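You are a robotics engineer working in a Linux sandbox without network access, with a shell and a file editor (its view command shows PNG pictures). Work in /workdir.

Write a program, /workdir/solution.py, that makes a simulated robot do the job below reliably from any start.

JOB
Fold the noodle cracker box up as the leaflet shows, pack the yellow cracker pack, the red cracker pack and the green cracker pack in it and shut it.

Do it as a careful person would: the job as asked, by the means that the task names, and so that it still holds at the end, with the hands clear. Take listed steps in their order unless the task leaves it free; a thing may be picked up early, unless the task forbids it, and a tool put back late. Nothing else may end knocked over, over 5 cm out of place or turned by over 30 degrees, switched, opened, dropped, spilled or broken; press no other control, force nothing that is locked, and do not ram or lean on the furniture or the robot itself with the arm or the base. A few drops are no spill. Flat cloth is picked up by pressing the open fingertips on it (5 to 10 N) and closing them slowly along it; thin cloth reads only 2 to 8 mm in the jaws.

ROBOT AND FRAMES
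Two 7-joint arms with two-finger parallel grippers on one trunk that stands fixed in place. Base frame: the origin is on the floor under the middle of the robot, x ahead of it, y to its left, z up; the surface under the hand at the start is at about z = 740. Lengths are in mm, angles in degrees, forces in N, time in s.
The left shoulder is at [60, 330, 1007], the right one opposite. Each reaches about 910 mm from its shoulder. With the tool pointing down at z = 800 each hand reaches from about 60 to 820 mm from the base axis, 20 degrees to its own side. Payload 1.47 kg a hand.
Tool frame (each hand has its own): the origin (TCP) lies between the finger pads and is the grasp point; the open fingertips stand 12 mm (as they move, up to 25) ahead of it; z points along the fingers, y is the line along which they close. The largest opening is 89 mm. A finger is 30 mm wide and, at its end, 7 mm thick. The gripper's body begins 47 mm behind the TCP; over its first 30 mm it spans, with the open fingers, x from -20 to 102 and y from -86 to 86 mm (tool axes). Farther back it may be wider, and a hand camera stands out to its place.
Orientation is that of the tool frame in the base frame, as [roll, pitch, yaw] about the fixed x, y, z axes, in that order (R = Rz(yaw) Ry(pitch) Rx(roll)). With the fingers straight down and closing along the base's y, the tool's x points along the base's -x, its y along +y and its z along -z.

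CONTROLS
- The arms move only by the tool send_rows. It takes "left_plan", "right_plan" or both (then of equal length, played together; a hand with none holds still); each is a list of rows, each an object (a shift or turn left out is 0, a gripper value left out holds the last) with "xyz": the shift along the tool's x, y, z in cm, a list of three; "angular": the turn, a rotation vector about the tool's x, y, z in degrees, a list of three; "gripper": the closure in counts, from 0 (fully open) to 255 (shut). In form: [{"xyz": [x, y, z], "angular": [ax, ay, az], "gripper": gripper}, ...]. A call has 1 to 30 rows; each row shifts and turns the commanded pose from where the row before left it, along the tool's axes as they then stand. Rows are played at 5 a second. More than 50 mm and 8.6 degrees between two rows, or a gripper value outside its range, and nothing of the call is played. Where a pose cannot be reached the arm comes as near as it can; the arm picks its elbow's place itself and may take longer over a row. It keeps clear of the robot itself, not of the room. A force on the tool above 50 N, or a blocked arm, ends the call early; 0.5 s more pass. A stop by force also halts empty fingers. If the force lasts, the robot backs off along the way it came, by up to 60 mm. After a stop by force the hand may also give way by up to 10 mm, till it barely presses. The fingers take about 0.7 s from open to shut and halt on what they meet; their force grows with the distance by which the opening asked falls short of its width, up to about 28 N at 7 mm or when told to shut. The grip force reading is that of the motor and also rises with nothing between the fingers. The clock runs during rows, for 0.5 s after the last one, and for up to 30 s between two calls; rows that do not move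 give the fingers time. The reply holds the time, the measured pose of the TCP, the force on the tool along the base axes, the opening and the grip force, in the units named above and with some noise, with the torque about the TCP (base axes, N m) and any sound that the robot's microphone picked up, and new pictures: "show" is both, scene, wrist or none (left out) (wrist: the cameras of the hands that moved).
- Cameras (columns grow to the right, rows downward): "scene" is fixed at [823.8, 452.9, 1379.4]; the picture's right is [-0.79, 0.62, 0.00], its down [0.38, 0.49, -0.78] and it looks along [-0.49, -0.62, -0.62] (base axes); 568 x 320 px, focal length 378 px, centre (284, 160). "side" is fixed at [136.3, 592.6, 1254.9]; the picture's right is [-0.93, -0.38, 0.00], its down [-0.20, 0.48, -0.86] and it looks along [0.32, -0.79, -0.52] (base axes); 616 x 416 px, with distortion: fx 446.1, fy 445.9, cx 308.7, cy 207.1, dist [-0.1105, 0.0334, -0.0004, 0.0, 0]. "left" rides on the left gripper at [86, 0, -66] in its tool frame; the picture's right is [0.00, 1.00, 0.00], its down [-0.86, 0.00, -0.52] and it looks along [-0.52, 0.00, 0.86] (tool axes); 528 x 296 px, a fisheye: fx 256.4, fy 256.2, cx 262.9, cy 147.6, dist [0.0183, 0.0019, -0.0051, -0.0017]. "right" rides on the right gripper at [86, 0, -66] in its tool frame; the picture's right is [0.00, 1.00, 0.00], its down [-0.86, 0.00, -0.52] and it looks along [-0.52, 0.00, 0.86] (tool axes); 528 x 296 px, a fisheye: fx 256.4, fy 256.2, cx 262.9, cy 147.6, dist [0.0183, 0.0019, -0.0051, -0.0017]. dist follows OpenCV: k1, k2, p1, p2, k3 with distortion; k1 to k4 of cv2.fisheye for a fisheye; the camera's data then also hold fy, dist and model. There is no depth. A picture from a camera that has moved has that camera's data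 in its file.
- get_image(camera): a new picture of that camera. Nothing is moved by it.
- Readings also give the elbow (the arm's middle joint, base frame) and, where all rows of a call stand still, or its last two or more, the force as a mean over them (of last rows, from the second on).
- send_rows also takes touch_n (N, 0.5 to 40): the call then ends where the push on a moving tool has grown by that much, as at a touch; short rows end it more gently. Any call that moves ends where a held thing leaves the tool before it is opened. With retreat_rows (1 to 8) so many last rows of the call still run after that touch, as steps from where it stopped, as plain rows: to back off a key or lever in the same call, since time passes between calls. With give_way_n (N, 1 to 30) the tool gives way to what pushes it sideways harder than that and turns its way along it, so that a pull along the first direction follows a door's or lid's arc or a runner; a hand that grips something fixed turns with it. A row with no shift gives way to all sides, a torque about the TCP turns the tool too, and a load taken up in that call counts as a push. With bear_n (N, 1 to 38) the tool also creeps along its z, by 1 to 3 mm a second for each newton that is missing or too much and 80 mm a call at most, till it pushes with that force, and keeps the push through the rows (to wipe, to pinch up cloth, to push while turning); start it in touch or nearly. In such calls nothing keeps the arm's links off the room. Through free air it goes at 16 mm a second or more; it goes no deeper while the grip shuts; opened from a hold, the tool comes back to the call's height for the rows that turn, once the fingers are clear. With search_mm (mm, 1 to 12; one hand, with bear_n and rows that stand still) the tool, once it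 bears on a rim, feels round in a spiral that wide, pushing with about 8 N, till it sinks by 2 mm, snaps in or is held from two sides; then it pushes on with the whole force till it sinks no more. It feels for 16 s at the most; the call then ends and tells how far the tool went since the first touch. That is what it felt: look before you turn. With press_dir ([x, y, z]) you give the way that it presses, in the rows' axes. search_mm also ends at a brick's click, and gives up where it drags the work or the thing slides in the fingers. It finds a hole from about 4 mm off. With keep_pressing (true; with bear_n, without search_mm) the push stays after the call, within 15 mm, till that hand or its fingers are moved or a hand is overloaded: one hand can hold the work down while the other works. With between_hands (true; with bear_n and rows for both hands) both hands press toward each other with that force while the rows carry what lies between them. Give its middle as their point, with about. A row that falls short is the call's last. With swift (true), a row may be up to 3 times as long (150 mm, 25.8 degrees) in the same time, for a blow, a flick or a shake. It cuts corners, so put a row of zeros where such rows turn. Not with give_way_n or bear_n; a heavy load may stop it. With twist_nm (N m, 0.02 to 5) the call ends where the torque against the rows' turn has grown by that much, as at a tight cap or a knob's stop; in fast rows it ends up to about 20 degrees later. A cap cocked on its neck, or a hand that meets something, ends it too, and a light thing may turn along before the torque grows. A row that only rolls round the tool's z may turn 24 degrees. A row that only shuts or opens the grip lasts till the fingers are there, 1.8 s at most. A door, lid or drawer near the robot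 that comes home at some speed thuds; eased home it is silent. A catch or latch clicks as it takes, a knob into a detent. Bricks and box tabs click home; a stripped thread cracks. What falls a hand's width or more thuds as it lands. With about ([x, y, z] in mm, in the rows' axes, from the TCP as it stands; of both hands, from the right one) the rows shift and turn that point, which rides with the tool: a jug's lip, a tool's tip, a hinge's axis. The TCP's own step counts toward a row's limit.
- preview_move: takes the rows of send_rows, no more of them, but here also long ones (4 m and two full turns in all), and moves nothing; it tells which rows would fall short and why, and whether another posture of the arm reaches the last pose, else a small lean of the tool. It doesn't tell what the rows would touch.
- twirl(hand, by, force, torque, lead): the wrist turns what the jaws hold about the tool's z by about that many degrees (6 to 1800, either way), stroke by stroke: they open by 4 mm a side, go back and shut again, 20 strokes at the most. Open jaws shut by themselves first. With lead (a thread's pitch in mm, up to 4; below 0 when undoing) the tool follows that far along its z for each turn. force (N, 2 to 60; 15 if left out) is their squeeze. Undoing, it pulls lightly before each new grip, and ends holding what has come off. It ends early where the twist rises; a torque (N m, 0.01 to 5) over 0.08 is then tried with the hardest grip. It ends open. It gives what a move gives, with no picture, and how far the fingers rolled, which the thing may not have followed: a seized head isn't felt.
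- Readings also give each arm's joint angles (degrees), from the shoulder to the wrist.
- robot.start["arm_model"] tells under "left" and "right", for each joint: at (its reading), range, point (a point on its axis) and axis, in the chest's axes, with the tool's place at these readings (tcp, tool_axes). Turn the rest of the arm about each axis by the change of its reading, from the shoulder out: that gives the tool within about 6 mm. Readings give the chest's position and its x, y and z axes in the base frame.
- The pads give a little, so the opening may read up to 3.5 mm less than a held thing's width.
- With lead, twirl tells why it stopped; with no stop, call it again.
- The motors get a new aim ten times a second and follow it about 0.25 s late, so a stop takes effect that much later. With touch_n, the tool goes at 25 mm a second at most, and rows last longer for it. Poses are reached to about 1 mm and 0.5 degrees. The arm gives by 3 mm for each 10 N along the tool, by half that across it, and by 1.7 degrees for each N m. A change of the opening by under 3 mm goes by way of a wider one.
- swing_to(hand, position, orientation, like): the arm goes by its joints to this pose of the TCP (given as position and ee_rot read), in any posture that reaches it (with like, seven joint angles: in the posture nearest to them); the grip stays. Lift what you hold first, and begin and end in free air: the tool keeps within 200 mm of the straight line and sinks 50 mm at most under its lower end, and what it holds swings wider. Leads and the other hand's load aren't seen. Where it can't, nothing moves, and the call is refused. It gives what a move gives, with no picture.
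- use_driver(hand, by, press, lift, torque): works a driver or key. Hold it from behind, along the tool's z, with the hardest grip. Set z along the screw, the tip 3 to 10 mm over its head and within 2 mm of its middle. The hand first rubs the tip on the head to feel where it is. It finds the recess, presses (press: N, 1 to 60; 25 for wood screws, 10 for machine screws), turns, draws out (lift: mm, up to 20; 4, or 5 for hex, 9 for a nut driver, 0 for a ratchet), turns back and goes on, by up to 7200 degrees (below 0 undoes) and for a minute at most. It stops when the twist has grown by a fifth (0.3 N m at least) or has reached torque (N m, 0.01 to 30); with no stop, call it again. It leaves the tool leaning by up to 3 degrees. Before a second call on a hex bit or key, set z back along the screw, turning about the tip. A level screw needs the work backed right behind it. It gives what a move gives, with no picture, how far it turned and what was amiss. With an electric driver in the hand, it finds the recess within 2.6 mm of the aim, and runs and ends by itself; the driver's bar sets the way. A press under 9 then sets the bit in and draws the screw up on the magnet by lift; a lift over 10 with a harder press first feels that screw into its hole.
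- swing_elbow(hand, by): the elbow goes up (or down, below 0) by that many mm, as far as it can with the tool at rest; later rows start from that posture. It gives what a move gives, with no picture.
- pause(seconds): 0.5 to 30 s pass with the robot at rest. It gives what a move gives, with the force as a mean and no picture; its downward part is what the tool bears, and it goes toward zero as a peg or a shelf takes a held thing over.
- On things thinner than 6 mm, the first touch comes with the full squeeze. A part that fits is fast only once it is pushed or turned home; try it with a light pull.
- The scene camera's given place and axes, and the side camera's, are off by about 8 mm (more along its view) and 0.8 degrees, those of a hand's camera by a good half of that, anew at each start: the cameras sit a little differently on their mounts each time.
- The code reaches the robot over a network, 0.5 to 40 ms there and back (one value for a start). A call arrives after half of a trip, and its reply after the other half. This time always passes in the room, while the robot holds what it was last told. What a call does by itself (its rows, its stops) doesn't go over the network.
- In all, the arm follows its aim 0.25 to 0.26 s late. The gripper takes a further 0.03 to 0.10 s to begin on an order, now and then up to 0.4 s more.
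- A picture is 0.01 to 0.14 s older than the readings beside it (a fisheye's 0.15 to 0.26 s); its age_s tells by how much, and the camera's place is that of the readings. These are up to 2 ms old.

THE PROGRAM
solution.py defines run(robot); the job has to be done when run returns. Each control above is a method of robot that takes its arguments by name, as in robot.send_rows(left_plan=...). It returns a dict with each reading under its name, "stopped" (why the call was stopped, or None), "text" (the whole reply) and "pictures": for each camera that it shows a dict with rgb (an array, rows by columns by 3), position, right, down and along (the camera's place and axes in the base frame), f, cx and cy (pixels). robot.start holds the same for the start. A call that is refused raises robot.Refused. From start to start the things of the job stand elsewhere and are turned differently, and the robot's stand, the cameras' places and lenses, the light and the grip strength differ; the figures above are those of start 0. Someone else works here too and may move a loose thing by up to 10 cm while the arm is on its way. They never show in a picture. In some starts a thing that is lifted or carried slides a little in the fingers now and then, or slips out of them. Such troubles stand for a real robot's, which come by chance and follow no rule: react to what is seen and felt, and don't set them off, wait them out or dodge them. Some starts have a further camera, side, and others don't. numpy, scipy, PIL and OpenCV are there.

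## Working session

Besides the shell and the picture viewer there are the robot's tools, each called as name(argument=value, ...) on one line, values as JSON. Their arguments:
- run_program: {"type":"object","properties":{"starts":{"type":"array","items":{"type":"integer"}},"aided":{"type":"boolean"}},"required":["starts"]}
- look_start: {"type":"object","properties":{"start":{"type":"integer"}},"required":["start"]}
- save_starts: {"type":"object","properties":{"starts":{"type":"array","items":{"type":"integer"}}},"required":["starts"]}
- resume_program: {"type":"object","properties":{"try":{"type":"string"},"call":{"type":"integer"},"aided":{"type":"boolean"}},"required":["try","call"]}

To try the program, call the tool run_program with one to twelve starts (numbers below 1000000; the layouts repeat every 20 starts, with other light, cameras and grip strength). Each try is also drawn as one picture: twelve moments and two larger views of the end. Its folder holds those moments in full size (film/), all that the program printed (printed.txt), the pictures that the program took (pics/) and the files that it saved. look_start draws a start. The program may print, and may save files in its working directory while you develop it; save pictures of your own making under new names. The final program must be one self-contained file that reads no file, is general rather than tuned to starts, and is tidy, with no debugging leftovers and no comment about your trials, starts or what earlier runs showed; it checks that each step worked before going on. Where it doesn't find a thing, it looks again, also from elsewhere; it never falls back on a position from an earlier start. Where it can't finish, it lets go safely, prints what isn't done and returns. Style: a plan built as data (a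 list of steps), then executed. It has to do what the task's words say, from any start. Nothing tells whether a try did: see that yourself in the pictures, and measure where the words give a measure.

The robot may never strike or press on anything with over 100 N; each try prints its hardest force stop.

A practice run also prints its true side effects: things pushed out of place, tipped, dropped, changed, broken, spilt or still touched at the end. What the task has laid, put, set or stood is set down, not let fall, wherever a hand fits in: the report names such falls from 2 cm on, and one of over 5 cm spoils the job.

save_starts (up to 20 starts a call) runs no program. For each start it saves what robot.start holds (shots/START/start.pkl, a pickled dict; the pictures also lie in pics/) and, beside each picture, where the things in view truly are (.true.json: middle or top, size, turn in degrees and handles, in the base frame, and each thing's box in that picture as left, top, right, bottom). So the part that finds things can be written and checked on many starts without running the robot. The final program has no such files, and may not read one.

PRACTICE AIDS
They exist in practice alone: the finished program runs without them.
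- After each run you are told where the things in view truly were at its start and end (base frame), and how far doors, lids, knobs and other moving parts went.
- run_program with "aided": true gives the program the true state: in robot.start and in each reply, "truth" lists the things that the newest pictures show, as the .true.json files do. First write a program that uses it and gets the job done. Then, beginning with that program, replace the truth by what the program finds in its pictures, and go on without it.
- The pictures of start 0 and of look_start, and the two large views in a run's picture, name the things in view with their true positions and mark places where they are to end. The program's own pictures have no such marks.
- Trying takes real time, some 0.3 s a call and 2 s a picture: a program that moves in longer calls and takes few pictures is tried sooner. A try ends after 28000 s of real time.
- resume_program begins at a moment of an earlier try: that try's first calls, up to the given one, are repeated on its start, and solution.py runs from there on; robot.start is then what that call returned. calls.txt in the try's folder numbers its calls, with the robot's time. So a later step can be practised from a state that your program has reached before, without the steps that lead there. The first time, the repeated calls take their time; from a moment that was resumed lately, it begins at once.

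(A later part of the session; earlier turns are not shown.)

```bash
cd /workdir; cat src/c_vision.py
```

```text
# --------------------------------------------------------------- seeing

LEAST_STEP = 0.12   # the contrast of an edge
PLAY = 2.5          # how far a fold may be off its usual angle
BOARD_COLOUR = vec(1.11, 1, 0.82)   # red, green and blue of the board in white light


class View:
    """A hand camera's picture; mount is the error of the camera's place (shift, turn), if known."""

    def __init__(self, hand, picture, blobs, mount):
        self.hand, self.picture, self.blobs = hand, picture, blobs
        self.rgb = np.asarray(picture['rgb'], np.float32)
        self.pale = cv2.GaussianBlur(self.rgb[..., 1], (0, 0), 0.7)
        self.gains = np.ones(3)
        self.calibrated = mount is not None
        self.set_mount(mount if self.calibrated else np.zeros(6))

    def set_mount(self, mount):
        axes = np.array([self.picture[key] for key in ('right', 'down', 'along')], float).T
        self.eye = np.asarray(self.picture['position'], float) + axes @ mount[:3]
        self.axes = axes @ turn(mount[3:])

    def project(self, points):
        p = self.picture
        local = (points - self.eye) @ self.axes
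        radius = np.hypot(local[..., 0], local[..., 1]) + 1e-9
        angle = np.arctan2(radius, local[..., 2])
        bent = angle * (1 + sum(k * angle ** (2 * i + 2) for i, k in enumerate(p['dist'])))
        scale = np.where(angle < 1.35, bent, 10) / radius
        return local[..., :2] * scale[..., None] * (p['f'], p['fy']) + (p['cx'], p['cy'])

    def shows(self, points):
        """Which points lie in the picture and are not hidden by a hand."""
        pixels = self.project(points)
        height, width = self.pale.shape
        seen = np.all((pixels > 5) & (pixels < (width - 6, height - 6)), axis=-1)
        seen &= np.linalg.norm(pixels - (width / 2, height / 2), axis=-1) < 0.51 * width
        rays = points - self.eye
        length = np.linalg.norm(rays, axis=-1)
        for centre, radius in self.blobs:
            along = np.clip(rays @ (centre - self.eye) / length, 0, length)
            nearest = self.eye + rays * (along / length)[..., None]
            seen &= np.linalg.norm(nearest - centre, axis=-1) > radius
        return seen

    @staticmethod
    def read(image, pixels):
        if not pixels.size:
            return np.zeros(pixels.shape[:-1])
        pixels = pixels.astype(np.float32)
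        return cv2.remap(image, pixels[..., 0], pixels[..., 1], cv2.INTER_LINEAR,
                         borderMode=cv2.BORDER_REPLICATE)

    def from_above(self, image, middle, reach, cell):
        """The image laid on the level plane through middle, and where it is valid."""
        steps = np.arange(-reach, reach + cell / 2, cell)
        points = middle + steps[None, :, None] * X + steps[:, None, None] * Y
        return self.read(image, self.project(points)), self.shows(points)

    def find_steps(self, image, pixels, normals, reach):
        """Along each normal, the offset and the contrast of the best step from high to low."""
        offsets = np.arange(-reach - 2, reach + 2.1, 0.5)
        values = self.read(image, pixels[:, None] + normals[:, None] * offsets[None, :, None])
        drop = values[:, :-4] - values[:, 4:]
        offsets = offsets[2:-2]
        peak = (drop[:, 1:-1] >= drop[:, :-2]) & (drop[:, 1:-1] > drop[:, 2:])
        contrast = drop[:, 1:-1] / (values[:, 1:-5] + 10)
        score = np.where(peak, contrast, 0) * np.exp(-0.5 * (offsets[1:-1] / (reach + 1)) ** 2)
        rows, best = np.arange(len(pixels)), score.argmax(axis=1)
        before, at, after = (drop[rows, best + i] for i in range(3))
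        fine = 0.25 * (before - after) / np.minimum(before - 2 * at + after, -1e-6)
        found = np.where(peak[rows, best], contrast[rows, best], 0)
        return offsets[best + 1] + np.clip(fine, -0.25, 0.25), found


def solve(residuals, values, spread, scale):
    """Robust least squares from these values; spread tells how far each may be off zero."""
    for _ in range(3):
        errors = residuals(values)
        slopes = np.array([(residuals(values + step) - errors) / 0.01
                           for step in np.eye(len(values)) * 0.01]).T
        weights = 0.3 / (1 + (errors / scale) ** 2) ** 2
        normal = slopes.T @ (slopes * weights[:, None]) + np.diag(1 / spread ** 2)
        values = values - np.linalg.solve(normal, slopes.T @ (errors * weights) + values / spread ** 2)
    return values


def on_panels(placed, numbers, points):
    axes, offsets = (np.array(column)[numbers] for column in zip(*placed.values()))
    return np.einsum('nij,nj->ni', axes, points) + offsets


Edges = namedtuple('Edges', 'panels local pixels normals offsets found outer')


def match_edges(view, frame, folds, reach):
    """Look for the box's borders in the picture, within reach pixels of where they should be.

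    Gives each one's panel, its place on that panel, its pixel and the normal there, how far along
    that normal a step lies, whether one was found, and whether it is part of the box's outline.
    A face in the light is paler than the table; one in the shade or before board may be darker.
    """
    placed, eye = place_panels(folds), frame.from_base(view.eye)
    axes = np.array([a for a, _ in placed.values()])[EDGE_PANEL]
    middle = on_panels(placed, EDGE_PANEL, EDGE_POINT)
    distance = np.linalg.norm(eye - middle, axis=1)
    to_eye = np.einsum('nji,nj->ni', axes, unit(eye - middle))
    across = unit(np.cross(EDGE_TANGENT, to_eye))
    slant = np.sum(across * EDGE_NORMAL, axis=1)
    across *= np.sign(slant)[:, None]
    face = EDGE_POINT + np.where(EDGE_CUT[:, None], Z * np.sign(to_eye[:, 2:]), across) * CARD / 2
    rim = EDGE_POINT + np.where(EDGE_CUT[:, None], Z * np.sign(across[:, 2:]), across) * CARD / 2

    def depth_beside(local, pixels):
        beside = local + across * distance[:, None] * pixels / view.picture['f']
        return (board_depth(placed, eye, on_panels(placed, EDGE_PANEL, beside)) - 1) * distance

    def pixels_of(local):
        return view.project(frame.to_base(on_panels(placed, EDGE_PANEL, local)))

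    behind = np.minimum(depth_beside(rim, 0.5), depth_beside(rim, 2.5))
    inside = depth_beside(face, -2.5)
    usable = (behind > 6) & (inside < 12) & ~(EDGE_CUT & ((inside < -12) | (abs(slant) < 0.15)))
    usable &= view.shows(frame.to_base(middle))
    pixels = pixels_of(EDGE_POINT)
    along = pixels_of(EDGE_POINT + EDGE_TANGENT) - pixels
    normals = unit(along)[:, ::-1] * (1, -1)
    normals *= np.sign(np.sum(normals * (pixels_of(EDGE_POINT + across) - pixels), axis=1))[:, None]
    covered = np.cumsum(np.linalg.norm(along, axis=1) * EDGE_SPACING * usable)
    usable &= np.diff(covered // 4, prepend=-1) > 0

    outer, normals = np.isinf(behind[usable]), normals[usable]
    lit = outer & (axes[:, 2, 2] * np.sign(to_eye[:, 2]) > 0.5)[usable]
    falls = view.find_steps(view.pale, pixels_of(face)[usable], normals, reach)
    rises = view.find_steps(view.pale, pixels_of(rim)[usable], -normals, reach)
    strength = [contrast * np.exp(-0.5 * (offsets / (reach + 1)) ** 2) for offsets, contrast in (falls, rises)]
    rising = np.where(lit, 0, strength[1]) > strength[0]
    local = np.where(rising[:, None], rim[usable], face[usable])
    pixels = view.project(frame.to_base(on_panels(placed, EDGE_PANEL[usable], local)))
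    return Edges(EDGE_PANEL[usable], local, pixels, normals, np.where(rising, -rises[0], falls[0]),
                 np.where(rising, rises[1], falls[1]) > LEAST_STEP, outer)


Fit = namedtuple('Fit', 'frame folds share count')


def fit_box(views, frame, folds, play, mounts=None, reaches=(12, 7, 4, 2.5, 2.5)):
    """Fit the box's place, the folds that have play and, if given, the cameras' mounts."""
    hands = sorted({view.hand for view in views}) if mounts else []
    spread = np.r_[30, 30, 8, list(play.values()), [4, 4, 4, 0.5, 0.5, 0.5] * len(hands)]
    values, known = np.zeros(len(spread)), 3 + len(play)

    def changed(values):
        for view in views if hands else ():
            view.set_mount(values[known:].reshape(-1, 6)[hands.index(view.hand)])
        return (frame.moved(*values[:2], 0, values[2]),
                {**folds, **{name: folds[name] + v for name, v in zip(play, values[3:])}})

    def residuals(values):
        new_frame, new_folds = changed(values)
        placed, errors = place_panels(new_folds), []
        for view, edges in zip(views, matches):
            pixels = view.project(new_frame.to_base(on_panels(placed, edges.panels, edges.local)))
            errors.append(np.sum((pixels - edges.pixels) * edges.normals, axis=1) - edges.offsets)
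        return np.concatenate(errors)[found]

    for reach in reaches:
        now = changed(values)
        matches = [match_edges(view, *now, reach) for view in views]
        found = np.concatenate([edges.found for edges in matches])
        outer = np.concatenate([edges.outer for edges in matches])
        if found.sum() < 20:
            return Fit(frame, folds, 0, 0)
        values = solve(residuals, values, spread, 0.6 * reach)
    if mounts:
        mounts.update(zip(hands, values[known:].reshape(-1, 6)))
    count = np.sum(abs(residuals(values)) < 1.5)
    return Fit(*changed(values), count / np.sum(outer | found), count)


def slopes_of(image, blur):
    image = cv2.GaussianBlur(image, (0, 0), blur)
    return cv2.Sobel(image, cv2.CV_32F, 1, 0) / 8, cv2.Sobel(image, cv2.CV_32F, 0, 1) / 8


def search_box(view, frame, folds, reach, headings):
    """The likeliest place of the box within reach of frame, by its outline on the table."""
    cell, half = 4, 360
    plane = frame.origin + Z * CARD
    image, valid = view.from_above(np.log(view.pale + 10), plane, reach + half, cell)
    gx, gy = slopes_of(image, 1)
    gain = cv2.erode(valid.astype(np.float32), np.ones((5, 5))) / (np.hypot(gx, gy) + 0.08)
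    gx, gy = gx * gain, gy * gain
    placed, best = place_panels(folds), (-np.inf, frame)
    for heading in headings:
        turned = frame.moved(0, 0, 0, heading)
        shape = np.zeros((2 * half // cell + 1,) * 2, np.float32)
        for name, (axes, offset) in placed.items():
            rays = turned.to_base(BORDERS[name][0] @ axes.T + offset) - view.eye
            shadow = view.eye + rays * ((plane[2] - view.eye[2]) / np.minimum(rays[:, 2:], -20))
            cv2.fillConvexPoly(shape, np.int32(np.round((shadow - plane + half)[:, :2] / cell)), 1)
        sx, sy = slopes_of(shape, 1.5)
        score = (cv2.matchTemplate(gx, sx, cv2.TM_CCORR) + cv2.matchTemplate(gy, sy, cv2.TM_CCORR))
        _, top, _, (column, row) = cv2.minMaxLoc(score)
        if top > best[0]:
            best = top, turned.moved(column * cell - reach, row * cell - reach, 0, 0)
    return best[1]


def support(view, frame, folds):
    """How well the picture bears out the box at these folds; no step in it counts twice."""
    edges = match_edges(view, frame, folds, 3)
    steps = (edges.pixels + edges.normals * edges.offsets[:, None])[edges.found]
    crowd = np.sum(np.linalg.norm(steps[:, None] - steps, axis=-1) < 3.5, axis=1)
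    gain = (1 - (edges.offsets[edges.found] / 2.2) ** 2) / crowd
    return gain.sum() - np.where(edges.outer, 0.7, 0.2)[~edges.found].sum()


def other_folds(name):
    """The angles that a fold may have; the lid takes the back wall and the wings along."""
    if name != 'lid':
        return [{name: angle} for angle in range(-40 if name.endswith(' ear') else 0,
                                                 93 if name == 'front wall' else 110, 4)]
    guesses = []
    for slope in range(0, 181, 2):
        back_wall = np.interp(slope, (0, 53, 84, 108, 146), (0, 33, 45, 57, 90))
        wing = 52 if slope < 146 else 89
        guesses.append({'back wall': back_wall, 'lid': slope - back_wall, 'near wing': wing, 'far wing': wing})
    return guesses


def measure_box(view, frame, folds, loose, unsure):
    """Fit the box near frame, or wherever it has gone, with its loose folds.

    The folds named in unsure get another angle if the picture clearly speaks for it.
    """
    play, mounts = dict.fromkeys(loose, PLAY), None if view.calibrated else {view.hand: None}

    def merit(fit):
        return support(view, fit.frame, fit.folds)

    def fit_from(start, folds):
        fit = fit_box([view], start, folds, play, mounts)
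        if view.calibrated:
            fit = max(fit, fit_box([view], start, folds, play, reaches=(4, 2.5, 2.5)), key=merit)
        for name in unsure if fit.share else ():
            guess = max(other_folds(name), key=lambda guess: support(view, fit.frame, {**fit.folds, **guess}))
            if max(abs(angle - folds[fold]) for fold, angle in guess.items()) > 3:
                other = fit_box([view], fit.frame, {**folds, **guess}, play, reaches=(6, 4, 2.5))
                fit = other if merit(other) > merit(fit) + 8 else fit
        return fit

    def fit_anywhere(folds):
        return fit_from(search_box(view, frame, folds, 140, range(-42, 43, 6)), folds)

    def refolded(fit):
        return any(abs(fit.folds[name] - folds[name]) > 8 for name in unsure)

    fit = fit_from(frame, folds)
    if fit.share < 0.8 or refolded(fit):
        fit = max(fit, fit_anywhere(folds), key=merit)
    if refolded(fit):
        changed = {fold: fit.folds[fold] for name in unsure for fold in other_folds(name)[0]}
        fit = max(fit, fit_anywhere({**folds, **changed}), key=merit)
    return fit


def board_colours(view, frame):
    """The flat blank's colours in the picture, where it is not burnt out; green counts as 1."""
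    points = frame.to_base([[(x, y, CARD) for x in range(-90, 91, 10)] for y in range(-290, 180, 10)])
    colours = view.read(view.rgb, view.project(points))[view.shows(points)]
    colours = colours[(colours.max(axis=1) < 245) & (colours[:, 1] > 60)]
    return colours / colours[:, 1:2]


def tint(view, colour):
    """How strongly each pixel has a pack's colour: above 0 on the pack, below 0 on wood and board."""
    red, green, blue = cv2.split(cv2.GaussianBlur(view.rgb * np.float32(view.gains), (0, 0), 0.7))
    excess, neutral = {
        'yellow': (np.minimum(green, np.minimum(3 * green - 1.5 * red, 4 * red - 3.3 * green)) - blue, 0.12),
        'red': (red - 1.5 * np.maximum(green, blue) + 0.5 * blue, 0.14),
        'green': (green - np.maximum(red, 0.8 * blue), 0.01),
    }[colour]
    return np.clip((excess / (red + green + blue + 20) - neutral) * 1000, -70, 200)


def pack_edges(eye):
    """Points on a pack's outline as seen from the eye and on its label's borders, with the way out."""
    points, outs = [], []
    for out, half, along, length in ((X, PACK[0] / 2, Y, PACK[1]), (Y, PACK[1] / 2, X, PACK[0]),
                                     (X, LABEL / 2, Y, PACK[1])):
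        for sign in (1, -1):
            height = 0 if half > LABEL / 2 and sign * eye @ out > half else PACK[2]
            for s in np.linspace(-0.42, 0.42, 16):
                points.append(sign * half * out + s * length * along + height * Z)
                outs.append(sign * out)
    return np.array(points), np.array(outs)


def fit_pack(view, colour, frame):
    """Fit a pack that lies flat to its edges; gives its place and the share that fits."""
    image, share = tint(view, colour), 0
    scale = np.clip(view.picture['f'] / np.linalg.norm(view.eye - frame.origin), 1, 1.7)
    for reach in scale * vec(13, 9, 6, 4, 2.5, 2.5):
        points, outs = pack_edges(frame.from_base(view.eye))
        seen = view.shows(frame.to_base(points))
        if seen.sum() < 36:
            return frame, 0
        points, outs = points[seen], outs[seen]
        pixels = view.project(frame.to_base(points))
        normals = unit(view.project(frame.to_base(points + np.cross(outs, Z))) - pixels)[:, ::-1] * (1, -1)
        normals *= np.sign(np.sum(normals * (view.project(frame.to_base(points + outs)) - pixels),
                                  axis=1))[:, None]
        offsets, contrast = view.find_steps(image + 170, pixels, normals, reach)
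        targets = pixels + normals * np.where(contrast > 0.08, offsets, 50)[:, None]

        def residuals(values):
            moved = frame.moved(*values[:2], 0, values[2]).to_base(points + outs * (*values[3:], 0))
            return np.sum((view.project(moved) - targets) * normals, axis=1)

        values = solve(residuals, np.zeros(5), vec(20, 20, 10, 0.5, 1), 0.7 * reach)
        share = np.sum(abs(residuals(values)) < 1.6 * scale) / (seen.sum() + 0.15 * np.sum(~seen))
        frame = frame.moved(*values[:2], 0, values[2])
    return frame, share


def find_pack(view, colour, middle, reach):
    """The place of a pack that lies within reach of middle, or None."""
    cell, half = 3, 78
    image, valid = view.from_above(tint(view, colour), middle + Z * PACK[2] * 0.6, reach + half, cell)
    image = np.clip(cv2.dilate(image, np.ones((2, 2))), 0, 50) / 50 * valid.astype(np.float32)
    steps, headings, scores = np.arange(-half, half + 1, cell), range(0, 180, 6), []
    for heading in headings:
        along = abs(steps[None] * cos(heading) + steps[:, None] * sin(heading))
        across = abs(steps[:, None] * cos(heading) - steps[None] * sin(heading))
        outside = np.maximum(along - PACK[0] / 2, across - PACK[1] / 2)
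        tray = (outside < 0) & (np.hypot(along - 36, across) > 20)
        ring = (outside > 5) & (outside < 14)
        shape = np.float32(tray / tray.sum() - ring / ring.sum())
        scores.append(cv2.matchTemplate(image, shape, cv2.TM_CCORR))
    score, best = np.max(scores, axis=0), np.argmax(scores, axis=0)
    found, least = None, 0.63
    for _ in range(4):
        _, top, _, (column, row) = cv2.minMaxLoc(score)
        if top < 0.25 or least > 0.9:
            break
        place = middle + (column * cell - reach, row * cell - reach, 0)
        frame, share = fit_pack(view, colour, Frame(*place, headings[best[row, column]]))
        if share > least:
            found, least = frame, share
        cv2.circle(score, (column, row), 15, 0, -1)
    return found
```

```bash
cd /workdir; cat src/d_arms.py src/e_hinge.py
```

```text
# --------------------------------------------------------------- the arms

HANDS = ('left', 'right')
OTHER = {'left': 'right', 'right': 'left'}
SHOULDER = {'left': vec(60, 330, 0), 'right': vec(60, -330, 0)}
TABLE = 740

Pose = namedtuple('Pose', 'tip axes width')     # tip: midway between the fingertips


def down(x, y, z, camera, width=0, lean=(0, 0)):
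    return Pose(vec(x, y, z), ori(camera, lean), width)


def shifted(pose, shift):
    return pose._replace(tip=pose.tip + shift)


def at_height(pose, height):
    return pose._replace(tip=vec(*pose.tip[:2], height))


def at_least(pose, height):
    """The pose, raised till the lowest corner of its fingers is this high."""
    lowest = pose.tip[2] - abs(pose.axes[2, :2]) @ (14.5, pose.width / 2 + 5)
    return shifted(pose, Z * max(height - lowest, 0))


def pad_pose(point, axes, width, facing):
    """The pose in which the finger whose pad faces this way ends at the point."""
    across = axes[:, 1] * np.sign(axes[:, 1] @ facing)
    return Pose(point + across * width / 2, axes, width)


def finger_length(width):
    """How far the fingertips stand ahead of the TCP."""
    return np.sqrt(55 ** 2 - (width / 2 - 8.5) ** 2) - 29.8


def tcp(pose):
    return pose.tip - pose.axes[:, 2] * finger_length(pose.width)


def outward(hand, pose):
    """The bearing of the wrist from the shoulder; the camera cannot turn through its opposite."""
    return bearing(pose.tip - pose.axes[:, 2] * 270 - SHOULDER[hand])


def coordinates(hand, pose):
    """A pose as numbers between which the hand can go straight."""
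    camera, lean = azimuth_and_lean(pose.axes)
    middle = outward(hand, pose)
    return np.r_[pose.tip, middle + wrap(camera - middle), pose.width, lean]


def stretched(hand, pose):
    """The pose, leaned where a raised hand would swing the upper arm out behind the shoulder."""
    least = np.interp(pose.tip[2] - TABLE, (45, 60, 100, 180, 240), (212, 228, 260, 290, 300))
    wrist = (pose.tip - pose.axes[:, 2] * 270 - SHOULDER[hand]) * (1, 1, 0)
    lean = np.degrees(max(least - np.linalg.norm(wrist), 0) / 270)
    return pose._replace(axes=turn(np.cross(Z, unit(wrist)) * lean) @ pose.axes)


def rows_at_once(goals):
    """How many rows to send in one call; long turns in the air are split, as they swing the elbows."""
    spins = np.cumsum([max(abs(rotvec(a[hand].axes.T @ b[hand].axes)[2]) * (b[hand].tip[2] > TABLE + 90)
                           for hand in b) for a, b in zip(goals, goals[1:])])
    return min(30, len(spins), int(np.searchsorted(spins, 60)) + 1)


def counts(width):
    """The gripper's closure for this opening."""
    return int(np.clip(round((88.7 - width) / 0.348), 0, 255))


def rows_through(poses, asked):
    """Rows from pose to pose, and the opening last asked for.

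    The opening changes in steps, since a small change would go by way of a wider one.
    """
    rows = []
    for before, after in zip(poses, poses[1:]):
        rows.append({'xyz': (before.axes.T @ (tcp(after) - tcp(before)) / 10).tolist(),
                     'angular': rotvec(before.axes.T @ after.axes).tolist()})
        if abs(after.width - asked) > 3.2 and not 0.01 < abs(after.width - poses[-1].width) <= 3.2:
            asked = after.width
            rows[-1]['gripper'] = counts(asked)
    return rows, asked


class Arms:
    """Moves the hands.  It takes and gives poses and forces in its frame, which is the box's."""

    def __init__(self, robot):
        self.robot, self.reply, self.heard = robot, robot.start, ''
        self.frame = Frame(0, 0, TABLE, 0)
        self.aim = {hand: self.measured(hand, self.width(hand)) for hand in HANDS}
        self.asked = dict.fromkeys(HANDS, np.inf)

    def call(self, control, **arguments):
        try:
            self.reply = getattr(self.robot, control)(**arguments)
        except self.robot.Refused as refusal:
            raise Trouble(f'the robot refused a move: {refusal}') from None
        self.heard += self.reply.get('heard') or ''

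    def to_base(self, pose):
        return Pose(self.frame.to_base(pose.tip), self.frame.axes @ pose.axes, pose.width)

    def from_base(self, pose):
        return Pose(self.frame.from_base(pose.tip), self.frame.axes.T @ pose.axes, pose.width)

    def width(self, hand):
        return self.reply[f'{hand}_grip_width']

    def measured(self, hand, width):
        axes = Rotation.from_euler('xyz', self.reply[f'{hand}_ee_rot'], degrees=True).as_matrix()
        return Pose(self.reply[f'{hand}_position'] + axes[:, 2] * finger_length(width), axes, width)

    def actual(self, hand):
        return self.from_base(self.measured(hand, self.width(hand)))

    def aimed(self, hand):
        return self.from_base(self.aim[hand])

    def force(self, hand):
        return self.reply.get(f'{hand}_mean force', self.reply[f'{hand}_wrist_force']) @ self.frame.axes

    def pressing(self, hand):
        return f'{hand}_still pressing with' in self.reply

    def resync(self, *hands):
        """Take the measured pose as the one from which the next rows start."""
        for hand in hands:
            self.aim[hand] = self.measured(hand, self.aim[hand].width)

    def catch_up(self, *hands):
        """Resync hands in free air, once they have caught up with their aim."""
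        if any(np.linalg.norm(self.actual(hand).tip - self.aimed(hand).tip) > 3 for hand in hands):
            self.call('send_rows', **{f'{hand}_plan': [{}] for hand in hands})
        self.resync(*hands)

    def subdivide(self, goals, step, sweep):
        last, poses = self.aim, []
        for goal in goals:
            ends = {hand: (coordinates(hand, last[hand]), coordinates(hand, goal[hand])) for hand in goal}
            rows = max(max(np.linalg.norm(b[:3] - a[:3]) / step,
                           (abs(b[3] - a[3]) + np.linalg.norm(b[5:] - a[5:])) / sweep)
                       for a, b in ends.values())
            count = max(1, int(np.ceil(rows - 1e-3)))
            for part in np.arange(1, count + 1) / count:
                between = {hand: a + (b - a) * part for hand, (a, b) in ends.items()}
                poses.append({hand: down(*c[:5], c[5:]) for hand, c in between.items()})
            last = goal
        return poses

    def move(self, ways, step=40, sweep=8, settle=0, touch=None, carrying=False):
        """Take each hand through its poses, all in step; False if a touch ended the move."""
        goals = [dict(zip(ways, map(self.to_base, poses))) for poses in zip(*ways.values())]
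        goals += goals[-1:] * settle
        for _ in range(20):
            for _ in range(2):
                goals = self.subdivide([{hand: stretched(hand, goal[hand]) for hand in ways}
                                        for goal in goals], step, sweep)
            plans, count = {}, rows_at_once([self.aim] + goals)
            for hand in ways:
                plans[f'{hand}_plan'], self.asked[hand] = rows_through(
                    [self.aim[hand]] + [goal[hand] for goal in goals[:count]], self.asked[hand])
            self.call('send_rows', **plans, **({'touch_n': touch} if touch else {}))
            stop = self.reply['stopped'] or ''
            row = re.search(r'row (\d+)', stop)
            played = min(int(row.group(1)), count) if row else count
            self.aim.update(goals[played - 1])
            short = any('out of reach' in key for key in self.reply)
            if stop or short:
                self.resync(*ways)
                self.asked.update(dict.fromkeys(ways, np.inf))
            if 'as was asked' in stop:
                return False
            if short or stop and (carrying or 'held thing' not in stop):
                raise Trouble(stop or 'a pose is out of reach')
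            for hand in ways:
                if self.aim[hand].tip[2] > TABLE + 90:
                    self.raise_elbow(hand)
            goals = goals[played - bool(stop):]
            if not goals:
                return True
        raise Trouble('a move does not come to its end')

    def go(self, hand, *poses, **options):
        return self.move({hand: poses}, **options)

    def reach(self, hand, *poses, **options):
        """Go through free air, and correct what the last pose is off by."""
        self.go(hand, *poses, settle=1, **options)
        self.catch_up(hand)
        self.go(hand, poses[-1])

    def rise(self, hand, height):
        pose = self.aimed(hand)
        if pose.tip[2] < height - 5:
            self.go(hand, at_height(pose, height))
            self.catch_up(hand)

    def travel(self, hand, goal, height, settle=0):
        """Rise to this height, cross over, and come down at the goal."""
        self.rise(hand, height)
        over = [at_height(goal, height)] if goal.tip[2] < height else []
        self.go(hand, *over, goal, settle=settle)
        self.catch_up(hand)

    def grip(self, hand, width, settle=2):
        self.go(hand, self.aimed(hand)._replace(width=width), settle=settle)

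    def swing(self, hand, pose, joints):
        self.grip(hand, pose.width, settle=0)
        pose = self.to_base(pose)
        angles = Rotation.from_matrix(pose.axes).as_euler('xyz', degrees=True)
        self.call('swing_to', hand=hand, position=tcp(pose).tolist(), orientation=angles.tolist(),
                  like=joints)
        self.resync(hand)

    def raise_elbow(self, hand, inside=130, outside=60):
        """Bring an elbow that has drifted sideways back over its arm, away from the walls."""
        across = outward(hand, self.aim[hand]) + 90 * np.sign(SHOULDER[hand][1])
        aside = (self.reply[f'{hand}_elbow'] - SHOULDER[hand]) @ vec(cos(across), sin(across), 0)
        if not -inside < aside < outside:
            self.call('swing_elbow', hand=hand, by=300)

    def keep_pressing(self, hand, force):
        """Press straight down and stay so; the arm is drawn in by what the load bends it out."""
        pose = self.aim[hand]
        inward = -unit((pose.tip - SHOULDER[hand]) * (1, 1, 0))
        draw = {'xyz': (pose.axes.T @ inward * force * 0.0028).tolist()}
        self.call('send_rows', **{f'{hand}_plan': [{}] * 2 + [draw] * 5 + [{}] * 3},
                  bear_n=force, keep_pressing=True, press_dir=(-pose.axes[2]).tolist())
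        self.resync(hand)

    def drag(self, hand, force, shift):
        """Bear on something with the fingertips and draw it along."""
        count = int(np.linalg.norm(shift) / 2) + 1
        step = {'xyz': (self.aimed(hand).axes.T @ shift / 10 / count).tolist()}
        self.call('send_rows', **{f'{hand}_plan': [{}] * 5 + [step] * count + [{}] * 2}, bear_n=force)
        self.resync(hand)

    def pause(self, seconds):
        if seconds:
            self.call('pause', seconds=seconds)

    def view(self, hand, mount):
        """A picture from this hand's camera, with balls that cover what the hands hide."""
        picture = self.robot.get_image(camera=hand)['pictures'][hand]
        blobs = []
        for which in HANDS:
            pose = self.measured(which, self.width(which))
            balls = [((0, sign * (pose.width / 2 + y), -z), radius) for sign in (1, -1)
                     for y, z, radius in ((4, 8, 18), (8, 28, 22), (12, 55, 28))]
            balls.append(((0, 0, -98), 45))
            if which != hand:
                balls += [((86, 0, -103), 42), ((0, 0, -163), 65), ((0, 0, -243), 75), ((0, 0, -323), 90)]
            blobs += [(pose.tip + pose.axes @ centre, radius) for centre, radius in balls]
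        return View(hand, picture, blobs, mount)

# --------------------------------------------------------------- lifting a flat panel

Hold = namedtuple('Hold', 'hand x y camera lean')
Lift = namedtuple('Lift', 'hold camera along length push overfold width seconds rest least')

FLOOR_HOLD = Hold('right', 15, -58, -90, (0, -12))

# Board springs back to about half of its fold, so each panel is folded well past its place.
# The wings alone are left springy: their push on the sides is what keeps the lid shut.
# The pushes on the edge are those at the start and the top of the first lift, and in the second;
# a hard push makes the inner wall fold at its own crease, not at that of the wall top.
LIFTS = {
    'near side': Lift(Hold('left', 55, 68, 70, (10, 8)), -90, 33, WALL, (12, 12, 7), 157, 30, 5, 85, 72),
    'far side': Lift(Hold('right', -50, -5, -90, (-3, -14)), 90, 33, WALL, (12, 12, 7), 157, 30, 5, 85, 72),
    'inner wall': Lift(FLOOR_HOLD, 0, 0, INNER, (13, 21, 13), 150, 70, 1.5, 77, 55),
    'far wing': Lift(Hold('left', -30, -175, 80, (0, 12)), -90, -205, WING, (15, 15, 7), 106, 40, 0, 52, 42),
    'near wing': Lift(Hold('left', 30, -175, 80, (0, 12)), -90, -205, WING, (15, 15, 7), 106, 40, 0, 52, 42),
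    'flap': Lift(Hold('left', 0, -185, 80, (0, 12)), 0, 0, FLAP, (15, 15, 7), 172, 40, 4, 100, 88),
}


class Hinge:
    """A crease that lies on the table, and the finger pad that folds the panel beyond it."""

    def __init__(self, arms, name):
        self.arms, self.lift, self.out = arms, LIFTS[name], PANELS[name].out
        self.hand, self.length = OTHER[self.lift.hold.hand], self.lift.length
        self.point = PANELS[name].crease + abs(np.cross(Z, self.out)) * self.lift.along

    def pose(self, reach, height, width=70):
        axes = ori(self.lift.camera, 4.5 * self.out[:2])
        return pad_pose(self.point + self.out * reach + Z * height, axes, width, -self.out)

    def pad(self):
        """The reach and the height at which the end of the pad truly is."""
        pose = self.arms.actual(self.hand)
        end = pad_pose(pose.tip, pose.axes, pose.width, self.out).tip - self.point
        return end @ self.out, end[2]

    def push(self):
        return self.arms.force(self.hand) @ self.out

    def catch_edge(self, edge, height, force):
        """Push the pad against the panel's cut edge; gives the reach and the height aimed at."""
        arms, hand = self.arms, self.hand
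        arms.reach(hand, self.pose(edge + 7, height + 25), self.pose(edge + 7, height + 2.7), step=25)
        arms.reach(hand, self.pose(edge + 5, height), step=3)
        sag = -0.25 * cos(outward(hand, arms.aim[hand]) - arms.frame.heading - bearing(self.out))
        reach, level = edge - 4, 2 * height - self.pad()[1] + 3 * sag
        for _ in range(5):
            arms.go(hand, self.pose(reach, level), step=3)
            if self.push() > force - 2:
                break
            more = min(4, (force - self.push()) / 1.8)
            reach, level = reach - more, level + sag * more + np.clip(height - self.pad()[1], 0, 0.8)
        return reach, level

    def pry(self):
        """Break the crease: the pad lifts the edge by friction; gives the angle it falls back to."""
        length, reached = self.length, 0
        reach, level = self.catch_edge(length, 0.3, self.lift.push[0] + 1)
        bite, force = length - reach, self.push()
        for angles in ((3, 6), (10, 14, 18), (22, 26, 30), (35, 39, 44)):
            wanted = np.interp(angles[-1], (4, 24), self.lift.push[:2])
            more, way = np.clip((wanted - force) / 1.3, -2, 5), []
            for t in angles:
                bite += more / len(angles)
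                sunk = max(bite - 4, 0) * 0.7 * sin(max(t - 14, 0))
                way.append(self.pose((length - bite) * cos(t), level + length * sin(t) - sunk))
            self.arms.go(self.hand, *way, step=5)
            if self.push() < 2.5:
                break
            reached = angles[-1]
            force = self.arms.force(self.hand) @ (self.out * cos(reached) + Z * sin(reached))
        self.arms.go(self.hand, self.pose(length - 6, 36), self.pose(length + 10, 36))
        return max(0, reached / 2 - 7)

    def stand_up(self, angle):
        """Push the panel upright from this angle, with the end of the pad well under its edge."""
        length, bite = self.length, 0
        edge, level = length * cos(angle), max(1.5, length * sin(angle) - 12)
        if angle < 35:
            reach, level = self.catch_edge(edge + 2, level, self.lift.push[2])
            bite = (self.pad()[0] - reach) / cos(angle)
            self.point = self.point + self.out * np.clip(self.pad()[0] - edge, -8, 8)
        else:
            self.arms.reach(self.hand, self.pose(edge + 16, 75), self.pose(edge + 16, level), step=25)
        way = [self.pose((length - bite) * cos(t) + 1.5 * sin(t),
                         min(level + (length - 0.5 * bite) * (sin(t) - sin(angle)), length - 11))
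               for t in (17, 25, 33, 42, 52, 63, 75, 88) if t > min(angle + 4, 80)]
        self.arms.go(self.hand, *way, step=6)
        if angle < 35 and self.push() < 2:
            raise Trouble('the panel slipped off the finger')

    def fold_over(self):
        """Press the upright panel over, keep it there, and let it come back."""
        arms, hand, lift = self.arms, self.hand, self.lift

        def on_face(t, deeper=0):
            radius = self.length - 9
            return self.pose(radius * cos(t) + 1.5 * sin(t),
                             1.5 + radius * sin(t) - 1.5 * cos(t) - deeper, lift.width)

        way = [on_face(t) for t in (110, 125, 140) if t < lift.overfold - 5]
        if way:
            arms.go(hand, *way, step=6)
        arms.go(hand, on_face(lift.overfold), step=3 if way else 6)
        deeper = 0
        for _ in range(2 if lift.seconds else 0):
            lag = self.pad()[1] - 1.5 - (self.length - 9) * sin(lift.overfold) + 1.5 * cos(lift.overfold)
            if lag < 1 or arms.force(hand)[2] > 22:
                break
            deeper += min(lag, 5)
            arms.go(hand, on_face(lift.overfold, deeper), step=2)
        arms.pause(lift.seconds)
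        height = self.length - 7
        arms.go(hand, *way[::-2], self.pose(0, height, 50), self.pose(30, height, 60), step=15)

    def lean_out(self):
        """Draw a side out a little with the inner finger, so that its ears swing clear of the floor."""
        self.arms.go(self.hand, self.pose(54, self.length - 7, 60), step=15)
        self.arms.go(self.hand, self.pose(63.5, self.length - 7, 60), step=4, settle=1)

    def leave(self):
        self.arms.go(self.hand, self.pose(33, self.length - 7, 60), self.pose(35, 75, 60), step=15)
```

```bash
cd /workdir; sed -n 1,380p src/f_job.py
```

```text
# --------------------------------------------------------------- the job

# Places of the middle of the box at which both hands reach what they have to: x, heading.
WORK_X, WORK_HEADING = 385, 5
SHUTTING_PLACE = (372, 58)
PACK_Y, PACK_PITCH = -2, 55     # where the packs are to lie in the box

SURVEY = {
    'left': (down(300, 210, 310, 180), [27, -41, 0, 134, 0, 87, -153]),
    'right': (down(290, -200, 310, 180), [29, -42, 0, 135, 0, 87, -150]),
}
PACK_LOOKOUTS = [(300, 210, 310, 180), (430, 130, 290, 180), (420, 150, 290, 0), (440, 0, 290, -90)]
BLANK_LOOKOUTS = [(290, -200, 310, 180), (380, -260, 300, 180), (400, -300, 300, -90)]
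CALIBRATION = {
    'right': [(0, -120, 190, 90), (50, -110, 190, 0), (10, -170, 170, -70), (-60, -150, 210, -140)],
    'left': [(-80, 30, 210, -170), (-30, 20, 200, -90), (30, 50, 170, 0), (-30, 60, 170, 80)],
}
TOP_LOOKOUT = down(-90, 10, 170, 170, 88)
LID_LOOKOUT, LID_LOOKOUT_JOINTS = down(-70, -110, 240, 160, 88), [28, -31, 0, 141, 0, 70, -135]
OPEN_LID = {'back wall': 33, 'lid': 21, 'near wing': 52, 'far wing': 52}
LOCKED_FRONT = {'near side': 90.5, 'far side': 90, 'near front ear': 90, 'far front ear': 90,
                'front wall': 89.5, 'wall top': 79, 'inner wall': 100}


def check(condition, complaint):
    if not condition:
        raise Trouble(complaint)


def side_of(name):
    return -1 if name.startswith('near') else 1


def front_pad(y, z, lean, width):
    """The left hand astride the front wall, the end of its outer pad at y and z."""
    return pad_pose(vec(40, y, z), ori(0, (0, lean)), width, -Y)


def on_lid(back_wall, lid, along, inside):
    """The point so far along the lid and so far off its inner face, at these folds."""
    slope = back_wall + lid
    return vec(0, -FRONT_Y - WALL * cos(back_wall) - along * cos(slope) + inside * sin(slope),
               CARD / 2 + WALL * sin(back_wall) + along * sin(slope) + inside * cos(slope))


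class Job:
    """What is known of the box and the packs, and the steps that work on them."""

    def __init__(self, robot):
        self.arms = Arms(robot)
        self.mounts = dict.fromkeys(HANDS)
        self.folds = dict.fromkeys(PANELS, 0.0)
        self.loose = set()      # the folds that may change by themselves
        self.station = None     # where the box ought to be
        self.holding = None     # how a hand holds the box now
        self.locked = False
        self.headroom = 100
        self.packs = {}
        self.board = [BOARD_COLOUR] * 10    # the board's colours as the left camera has shown them

    # ---- looking

    def view(self, hand):
        """A picture; the left camera, which looks for the packs, has its colours balanced on the blank."""
        view = self.arms.view(hand, self.mounts[hand])
        if hand == 'left':
            if not any(self.folds.values()):
                self.board.extend(board_colours(view, self.arms.frame))
            view.gains = BOARD_COLOUR / np.median(self.board, axis=0)
        return view

    def in_base(self, x, y, height, camera):
        return self.arms.from_base(down(x, y, self.arms.frame.origin[2] + height, camera))

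    def find_box(self, hand, lookout, *unsure):
        """Find the box anew, and the folds it is unsure of; a surprise is looked at from higher up."""
        self.loose.update(unsure)
        seen = None
        for higher in (0, 50, 100):
            self.arms.travel(hand, shifted(lookout, Z * higher), self.headroom, settle=1)
            fit = measure_box(self.view(hand), self.arms.frame, self.folds, sorted(self.loose), unsure)
            if fit.share < (0.5 if higher == 100 and not seen else 0.6) or fit.count < 40:
                continue
            moved, self.arms.frame, seen = fit.frame.gap(self.arms.frame), fit.frame, fit.folds
            if moved < 16 and all(abs(seen[name] - self.folds[name]) < 16 for name in unsure):
                break
        check(seen, 'the box is not to be seen')
        self.folds.update({fold: seen[fold] for name in unsure for fold in other_folds(name)[0]})

    def look(self, hand, lookout, *unsure):
        self.find_box(hand, lookout, *unsure)
        check(not self.displaced(45), 'the box has been moved')

    def displaced(self, limit):
        """Whether the box is off its station; once the lid is down it may stay where it is."""
        return self.station and self.slope() < 110 and self.arms.frame.gap(self.station) > limit

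    def check_fold(self, name, least):
        check(self.folds[name] >= least, f'the {name} stands at {self.folds[name]:.0f} degrees only')

    def slope(self):
        return self.folds['back wall'] + self.folds['lid']

    def search_packs(self, colours):
        """Look over the whole table, from one lookout after the other."""
        missing = list(colours)
        for lookout in PACK_LOOKOUTS:
            self.arms.travel('left', self.in_base(*lookout), 250, settle=1)
            view = self.view('left')
            for colour in list(missing):
                place = find_pack(view, colour, vec(450, 80, self.arms.frame.origin[2]), 330)
                if place:
                    self.packs[colour] = place
                    missing.remove(colour)
            if not missing:
                return
        raise Trouble(f'the {missing[0]} pack is not to be seen')

    def see_pack(self, view, colour, reach):
        """Find a pack anew at or near its last place, on the table or in the box."""
        place, share = fit_pack(view, colour, self.packs[colour])
        if share < 0.85:
            place = find_pack(view, colour, self.packs[colour].origin, reach) or (share > 0.68 and place)
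        if place:
            floor = CARD * self.in_box(place) - self.arms.frame.from_base(place.origin)[2]
            self.packs[colour] = fit_pack(view, colour, place.moved(0, 0, floor, 0))[0]
        return bool(place)

    def in_box(self, pack):
        return np.all(abs(self.arms.frame.from_base(pack.origin)[:2]) < (SIDE_X, FRONT_Y))

    # ---- holding

    def withdraw(self, hand):
        """Open a hand that pinches and raise it; False if the arm cannot rise from there."""
        arms = self.arms
        if 1.5 < arms.width(hand) < 26 and arms.aimed(hand).tip[2] < self.headroom:
            arms.grip(hand, 28)
        try:
            arms.rise(hand, arms.aimed(hand).tip[2] + 30 * arms.pressing(hand))
            arms.rise(hand, self.headroom)
        except Trouble:
            return False
        return True

    def let_go(self):
        """Raise both hands clear of the box; one that is hemmed in goes toward its shoulder first."""
        arms, self.holding = self.arms, None
        for hand in [hand for hand in ('right', 'left') if not self.withdraw(hand)]:
            if not self.withdraw(hand):
                pose = arms.aimed(hand)
                home = unit((arms.frame.from_base(SHOULDER[hand]) - pose.tip) * (1, 1, 0))
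                arms.go(hand, shifted(pose, 50 * home))
                check(self.withdraw(hand), f'the {hand} hand cannot rise')

    def lower(self, hand, pose, complaint, touch=8):
        """Go down to the pose, unless the fingers meet something on the way."""
        arms = self.arms
        check(arms.go(hand, pose, touch=touch) or arms.actual(hand).tip[2] < pose.tip[2] + 2.5, complaint)

    def clear_hands(self):
        """Take the hands apart, and only then turn them."""
        self.let_go()
        ways = {}
        for hand, x, y, camera in (('left', 0, 130, 0), ('right', -20, -220, -90)):
            cameras = azimuth_and_lean(self.arms.aimed(hand).axes)[0], camera
            ways[hand] = [down(x, y, max(150, self.headroom), c) for c in cameras]
        self.arms.move(ways)
        self.arms.catch_up(*HANDS)

    def hold_down(self, hold, lookout, *unsure):
        """Have one hand press the board to the table while the other looks from its lookout."""
        arms, hand = self.arms, hold.hand
        if self.holding != hold or not arms.pressing(hand):
            self.clear_hands()
            arms.travel(OTHER[hand], lookout, self.headroom)
            pose = at_least(down(hold.x, hold.y, 0, hold.camera, 0, hold.lean), CARD + 5)
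            arms.travel(hand, at_height(pose, 65), self.headroom)
            self.lower(hand, pose, 'something is in the way of the holding hand')
            arms.reach(hand, pose)
            arms.keep_pressing(hand, 24)
            self.holding = hold
        self.look(OTHER[hand], lookout, *unsure)
        check(arms.pressing(hand) and np.linalg.norm(arms.actual(hand).tip[:2] - hold[1:3]) < 16,
              'the holding hand is not in its place')

    def pinch_front(self, x=0, lean=0):
        """Have the left hand hold the box by its finished front wall."""
        if self.holding == x:
            return
        self.clear_hands()
        self.find_box('left', down(x + 30, 110, 135, 0, 30))
        pose = down(x, 83, 27 if self.headroom > 200 else 18, 0, 28, (lean, 0))
        self.arms.reach('left', at_height(pose, 62))
        self.lower('left', pose, 'the fingers do not fit over the front wall')
        self.arms.grip('left', 6.5, settle=3)
        self.arms.resync('left')
        check(7.3 < self.arms.width('left') < 15, 'the front wall is not in the fingers')
        self.holding = x

    def pinch_side(self, name):
        """Have the left hand hold a side wall, which sets it upright."""
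        pose = down(side_of(name) * SIDE_X, 30, 14, 90, 44)
        self.arms.travel('left', at_height(pose, 62), self.headroom)
        self.lower('left', pose, f'the fingers do not fit over the {name}')
        self.arms.go('left', pose._replace(width=20), pose._replace(width=0), settle=4)
        check(self.arms.width('left') > 1.5, f'the {name} is not in the fingers')

    # ---- moving the box

    def move_box(self):
        """Bring the box to its station."""
        for _ in range(3):
            if self.arms.frame.gap(self.station) < 12:
                return
            if self.locked:
                self.pinch_front()
                self.carry_box()
            elif self.folds['near side'] > 60:
                self.clear_hands()
                self.pinch_side('near side')
                self.carry_box()
            else:
                self.slide_blank()
        check(self.arms.frame.gap(self.station) < 25, 'the box cannot be brought to its place')

    def slide_blank(self):
        """Catch the flat blank by two notches in its outline, and slide it along the table.

        The right hand feels for the table.  The left one hovers: its notch may lie beyond the edge.
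        """
        arms, heights = self.arms, dict.fromkeys(HANDS, 3.0)

        def notches(gap, lift=0):
            return {'left': [down(-113 - gap, 149.7 + gap, heights['left'] + lift, 0)],
                    'right': [down(127 + 2 * gap, -154.2 - gap, heights['right'] + lift, 126.6)]}

        self.let_go()
        arms.move(notches(10, self.headroom))
        arms.move(notches(10, 5), step=25, settle=1)
        arms.catch_up(*HANDS)
        for _ in range(8):
            arms.move(notches(10), step=2)
            missing, table = 4 - arms.force('right')[2], arms.actual('right').tip[2]
            above = arms.actual('left').tip[2] - table - 0.2 - max(arms.force('left')[2] - 1, 0) / 2.2
            if missing < 1.5 and abs(above) < 0.6:
                break
            heights['right'] -= missing / 2.2
            heights['left'] -= above + missing / 2.2 * (missing > 3)
            check(max(arms.force(hand)[2] for hand in HANDS) < 14, 'a finger stands on the blank')
        check(missing < 1.5 and abs(table) < 2, 'the fingertips do not find the table')
        arms.move(notches(-1.5), step=4)
        start = arms.frame
        shift, turned = self.station.origin - start.origin, wrap(self.station.heading - start.heading)
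        ways = {hand: [] for hand in HANDS}
        for part in np.linspace(0, 1, 7)[1:]:
            arms.frame = start.moved(*shift[:2] * part, 0, turned * part)
            for hand, (pose,) in notches(-1.5).items():
                ways[hand].append(arms.to_base(pose))
        arms.move({hand: map(arms.from_base, way) for hand, way in ways.items()}, step=10, sweep=2.5)
        arms.move(notches(1, 4), step=4)
        arms.move(notches(1, self.headroom))
        arms.catch_up(*HANDS)
        arms.travel('left', down(0, 130, 150, 0), self.headroom)
        self.find_box('right', down(0, -120, 190, 90))

    def carry_box(self):
        """Take the box to its station with the left hand, which pinches a wall."""
        pose, self.arms.frame = self.arms.aimed('left'), Frame(
            *self.station.origin[:2], self.arms.frame.origin[2], self.station.heading)
        self.arms.go('left', pose, step=15, sweep=3)
        self.let_go()
        self.find_box('left', down(30, 110, 135, 0, 30))

    def free_y(self, front):
        """How far to the left the box may stand with this much room before the packs."""
        axes = Frame(WORK_X, 0, 0, WORK_HEADING)
        rim = [(x, y, 0) for x in np.linspace(-62, 62, 9) for y in (-26, 26)]
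        points = axes.from_base(np.vstack([pack.to_base(rim) for pack in self.packs.values()]))
        return min(points[abs(points[:, 0]) < 125, 1], default=1000) - front

    def set_station(self, x, y):
        self.station = Frame(x, y, self.arms.frame.origin[2], WORK_HEADING)
        self.move_box()

    # ---- the steps

    def find_blank(self):
        self.arms.frame = Frame(0, 0, TABLE, 0)
        for hand, (pose, joints) in SURVEY.items():
            self.arms.swing(hand, pose, joints)
        for lookout in BLANK_LOOKOUTS:
            self.arms.travel('right', self.in_base(*lookout), 250, settle=1)
            view = self.view('right')
            frame = search_box(view, Frame(430, -180, TABLE, 0), self.folds, 240, range(0, 360, 6))
            fit = measure_box(view, frame, self.folds, (), ())
            if fit.share > 0.5 and fit.count > 100:
                self.arms.frame = Frame(*fit.frame.origin, wrap(fit.frame.heading))
                return
        raise Trouble('the blank is not to be seen')

    def survey(self):
        self.find_blank()
        self.search_packs(PACK_COLOURS)

    def place_blank(self):
        self.set_station(WORK_X, np.clip(self.free_y(226), -240, -100))

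    def calibrate(self):
        """The flat blank, seen from several sides, tells how each camera sits on its hand."""
        views = []
        self.arms.travel('left', down(0, 130, 150, 0), self.headroom)
        for hand, lookouts in CALIBRATION.items():
            for lookout in lookouts:
                self.arms.travel(hand, down(*lookout), self.headroom, settle=1)
                views.append(self.view(hand))
            self.clear_hands()
        mounts = dict.fromkeys(HANDS)
        fit = fit_box(views, self.arms.frame, self.folds, {}, mounts, (14, 9, 6, 4, 2.5, 2.5, 2))
        check(fit.share > 0.75, 'the pictures of the blank do not agree')
        self.mounts, self.arms.frame = mounts, fit.frame

    def fold_panel(self, name):
        """Lift a panel that lies on the table, and crease it."""
        lift, hinge = LIFTS[name], Hinge(self.arms, name)
        lookout = down(*(hinge.point + hinge.out * 25)[:2], 125, lift.camera, 70)
        self.hold_down(lift.hold, lookout, *self.loose & {name})
        angle = self.folds[name] if self.folds[name] > 20 else 0
        for tries in range(4):
            if angle > 6:
                break
            check(tries < 3, f'the {name} does not come up')
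            self.folds[name] = angle = hinge.pry()
            self.hold_down(lift.hold, lookout)
        self.loose.add(name)
        hinge.stand_up(angle)
        hinge.fold_over()
        ears = [ear for ear, panel in PANELS.items() if panel.parent == name]
        if ears:
            hinge.lean_out()
        hinge.leave()
        self.folds[name] = lift.rest
        self.folds.update(dict.fromkeys(ears, -35))
        self.loose.update(ears)
        self.look(hinge.hand, lookout, name)
        self.check_fold(name, lift.least)

    def fold_ear(self, name):
        """One finger backs the side wall while the other sweeps the ear round and squeezes it."""
        sign, end = side_of(name), PANELS[name].out
        hand, lookout = 'left' if end[1] > 0 else 'right', down(sign * 105, end[1] * 140, 125, 0, 60)
        if hand == 'left':
            self.hold_down(FLOOR_HOLD, lookout)
        else:
            self.pinch_front()
            self.look(hand, lookout)
        side, backing = PANELS[name].parent, vec(sign * SIDE_X, 0, CARD / 2) + end * (EAR_Y - 25)

        def pose(angle, width, height, gap=0, upright=False):
            wall, tilt = (91, 0) if upright else (np.clip(self.folds[side], 80, 92), 4)
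            up, inward = vec(sign * cos(wall), 0, sin(wall)), vec(-sign * sin(wall), 0, cos(wall))
            pad = backing - inward * (2 + gap + 15 * cos(angle) + 9 * max(-sin(angle), 0)) + up * height
            across = end * cos(angle) + (inward * cos(tilt) + up * sin(tilt)) * sin(angle)
            axes = ori(sign * end[1] * angle, (sign * (90 - wall + tilt), 0))
            return at_least(Pose(pad + across * width / 2, axes, width), 3)

        self.arms.reach(hand, pose(-50, 58, 85, 7), pose(-50, 58, 60, 7))
        self.loose.add(name)
        swept = self.arms.go(hand, pose(-50, 58, 12, 7), pose(-25, 56, 10, 4), pose(0, 57, 8),
                             pose(20, 58, 8), pose(45, 56, 8), pose(70, 44, 14), step=12, touch=8)
        check(swept, f'the {name} jams')
        self.arms.go(hand, pose(90, 14, 20, -1, True), step=12, settle=3)
        self.arms.go(hand, pose(90, 18, 40, 1, True), pose(90, 18, 85, 1, True), step=20)
        self.folds.update({name: 88, side: max(self.folds[side], 89)})
        self.look(hand, lookout, name)
        self.check_fold(name, 72)

    def raise_front_wall(self):
        """Pull the front wall up by the inner wall, which stands on it like a handle."""
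```

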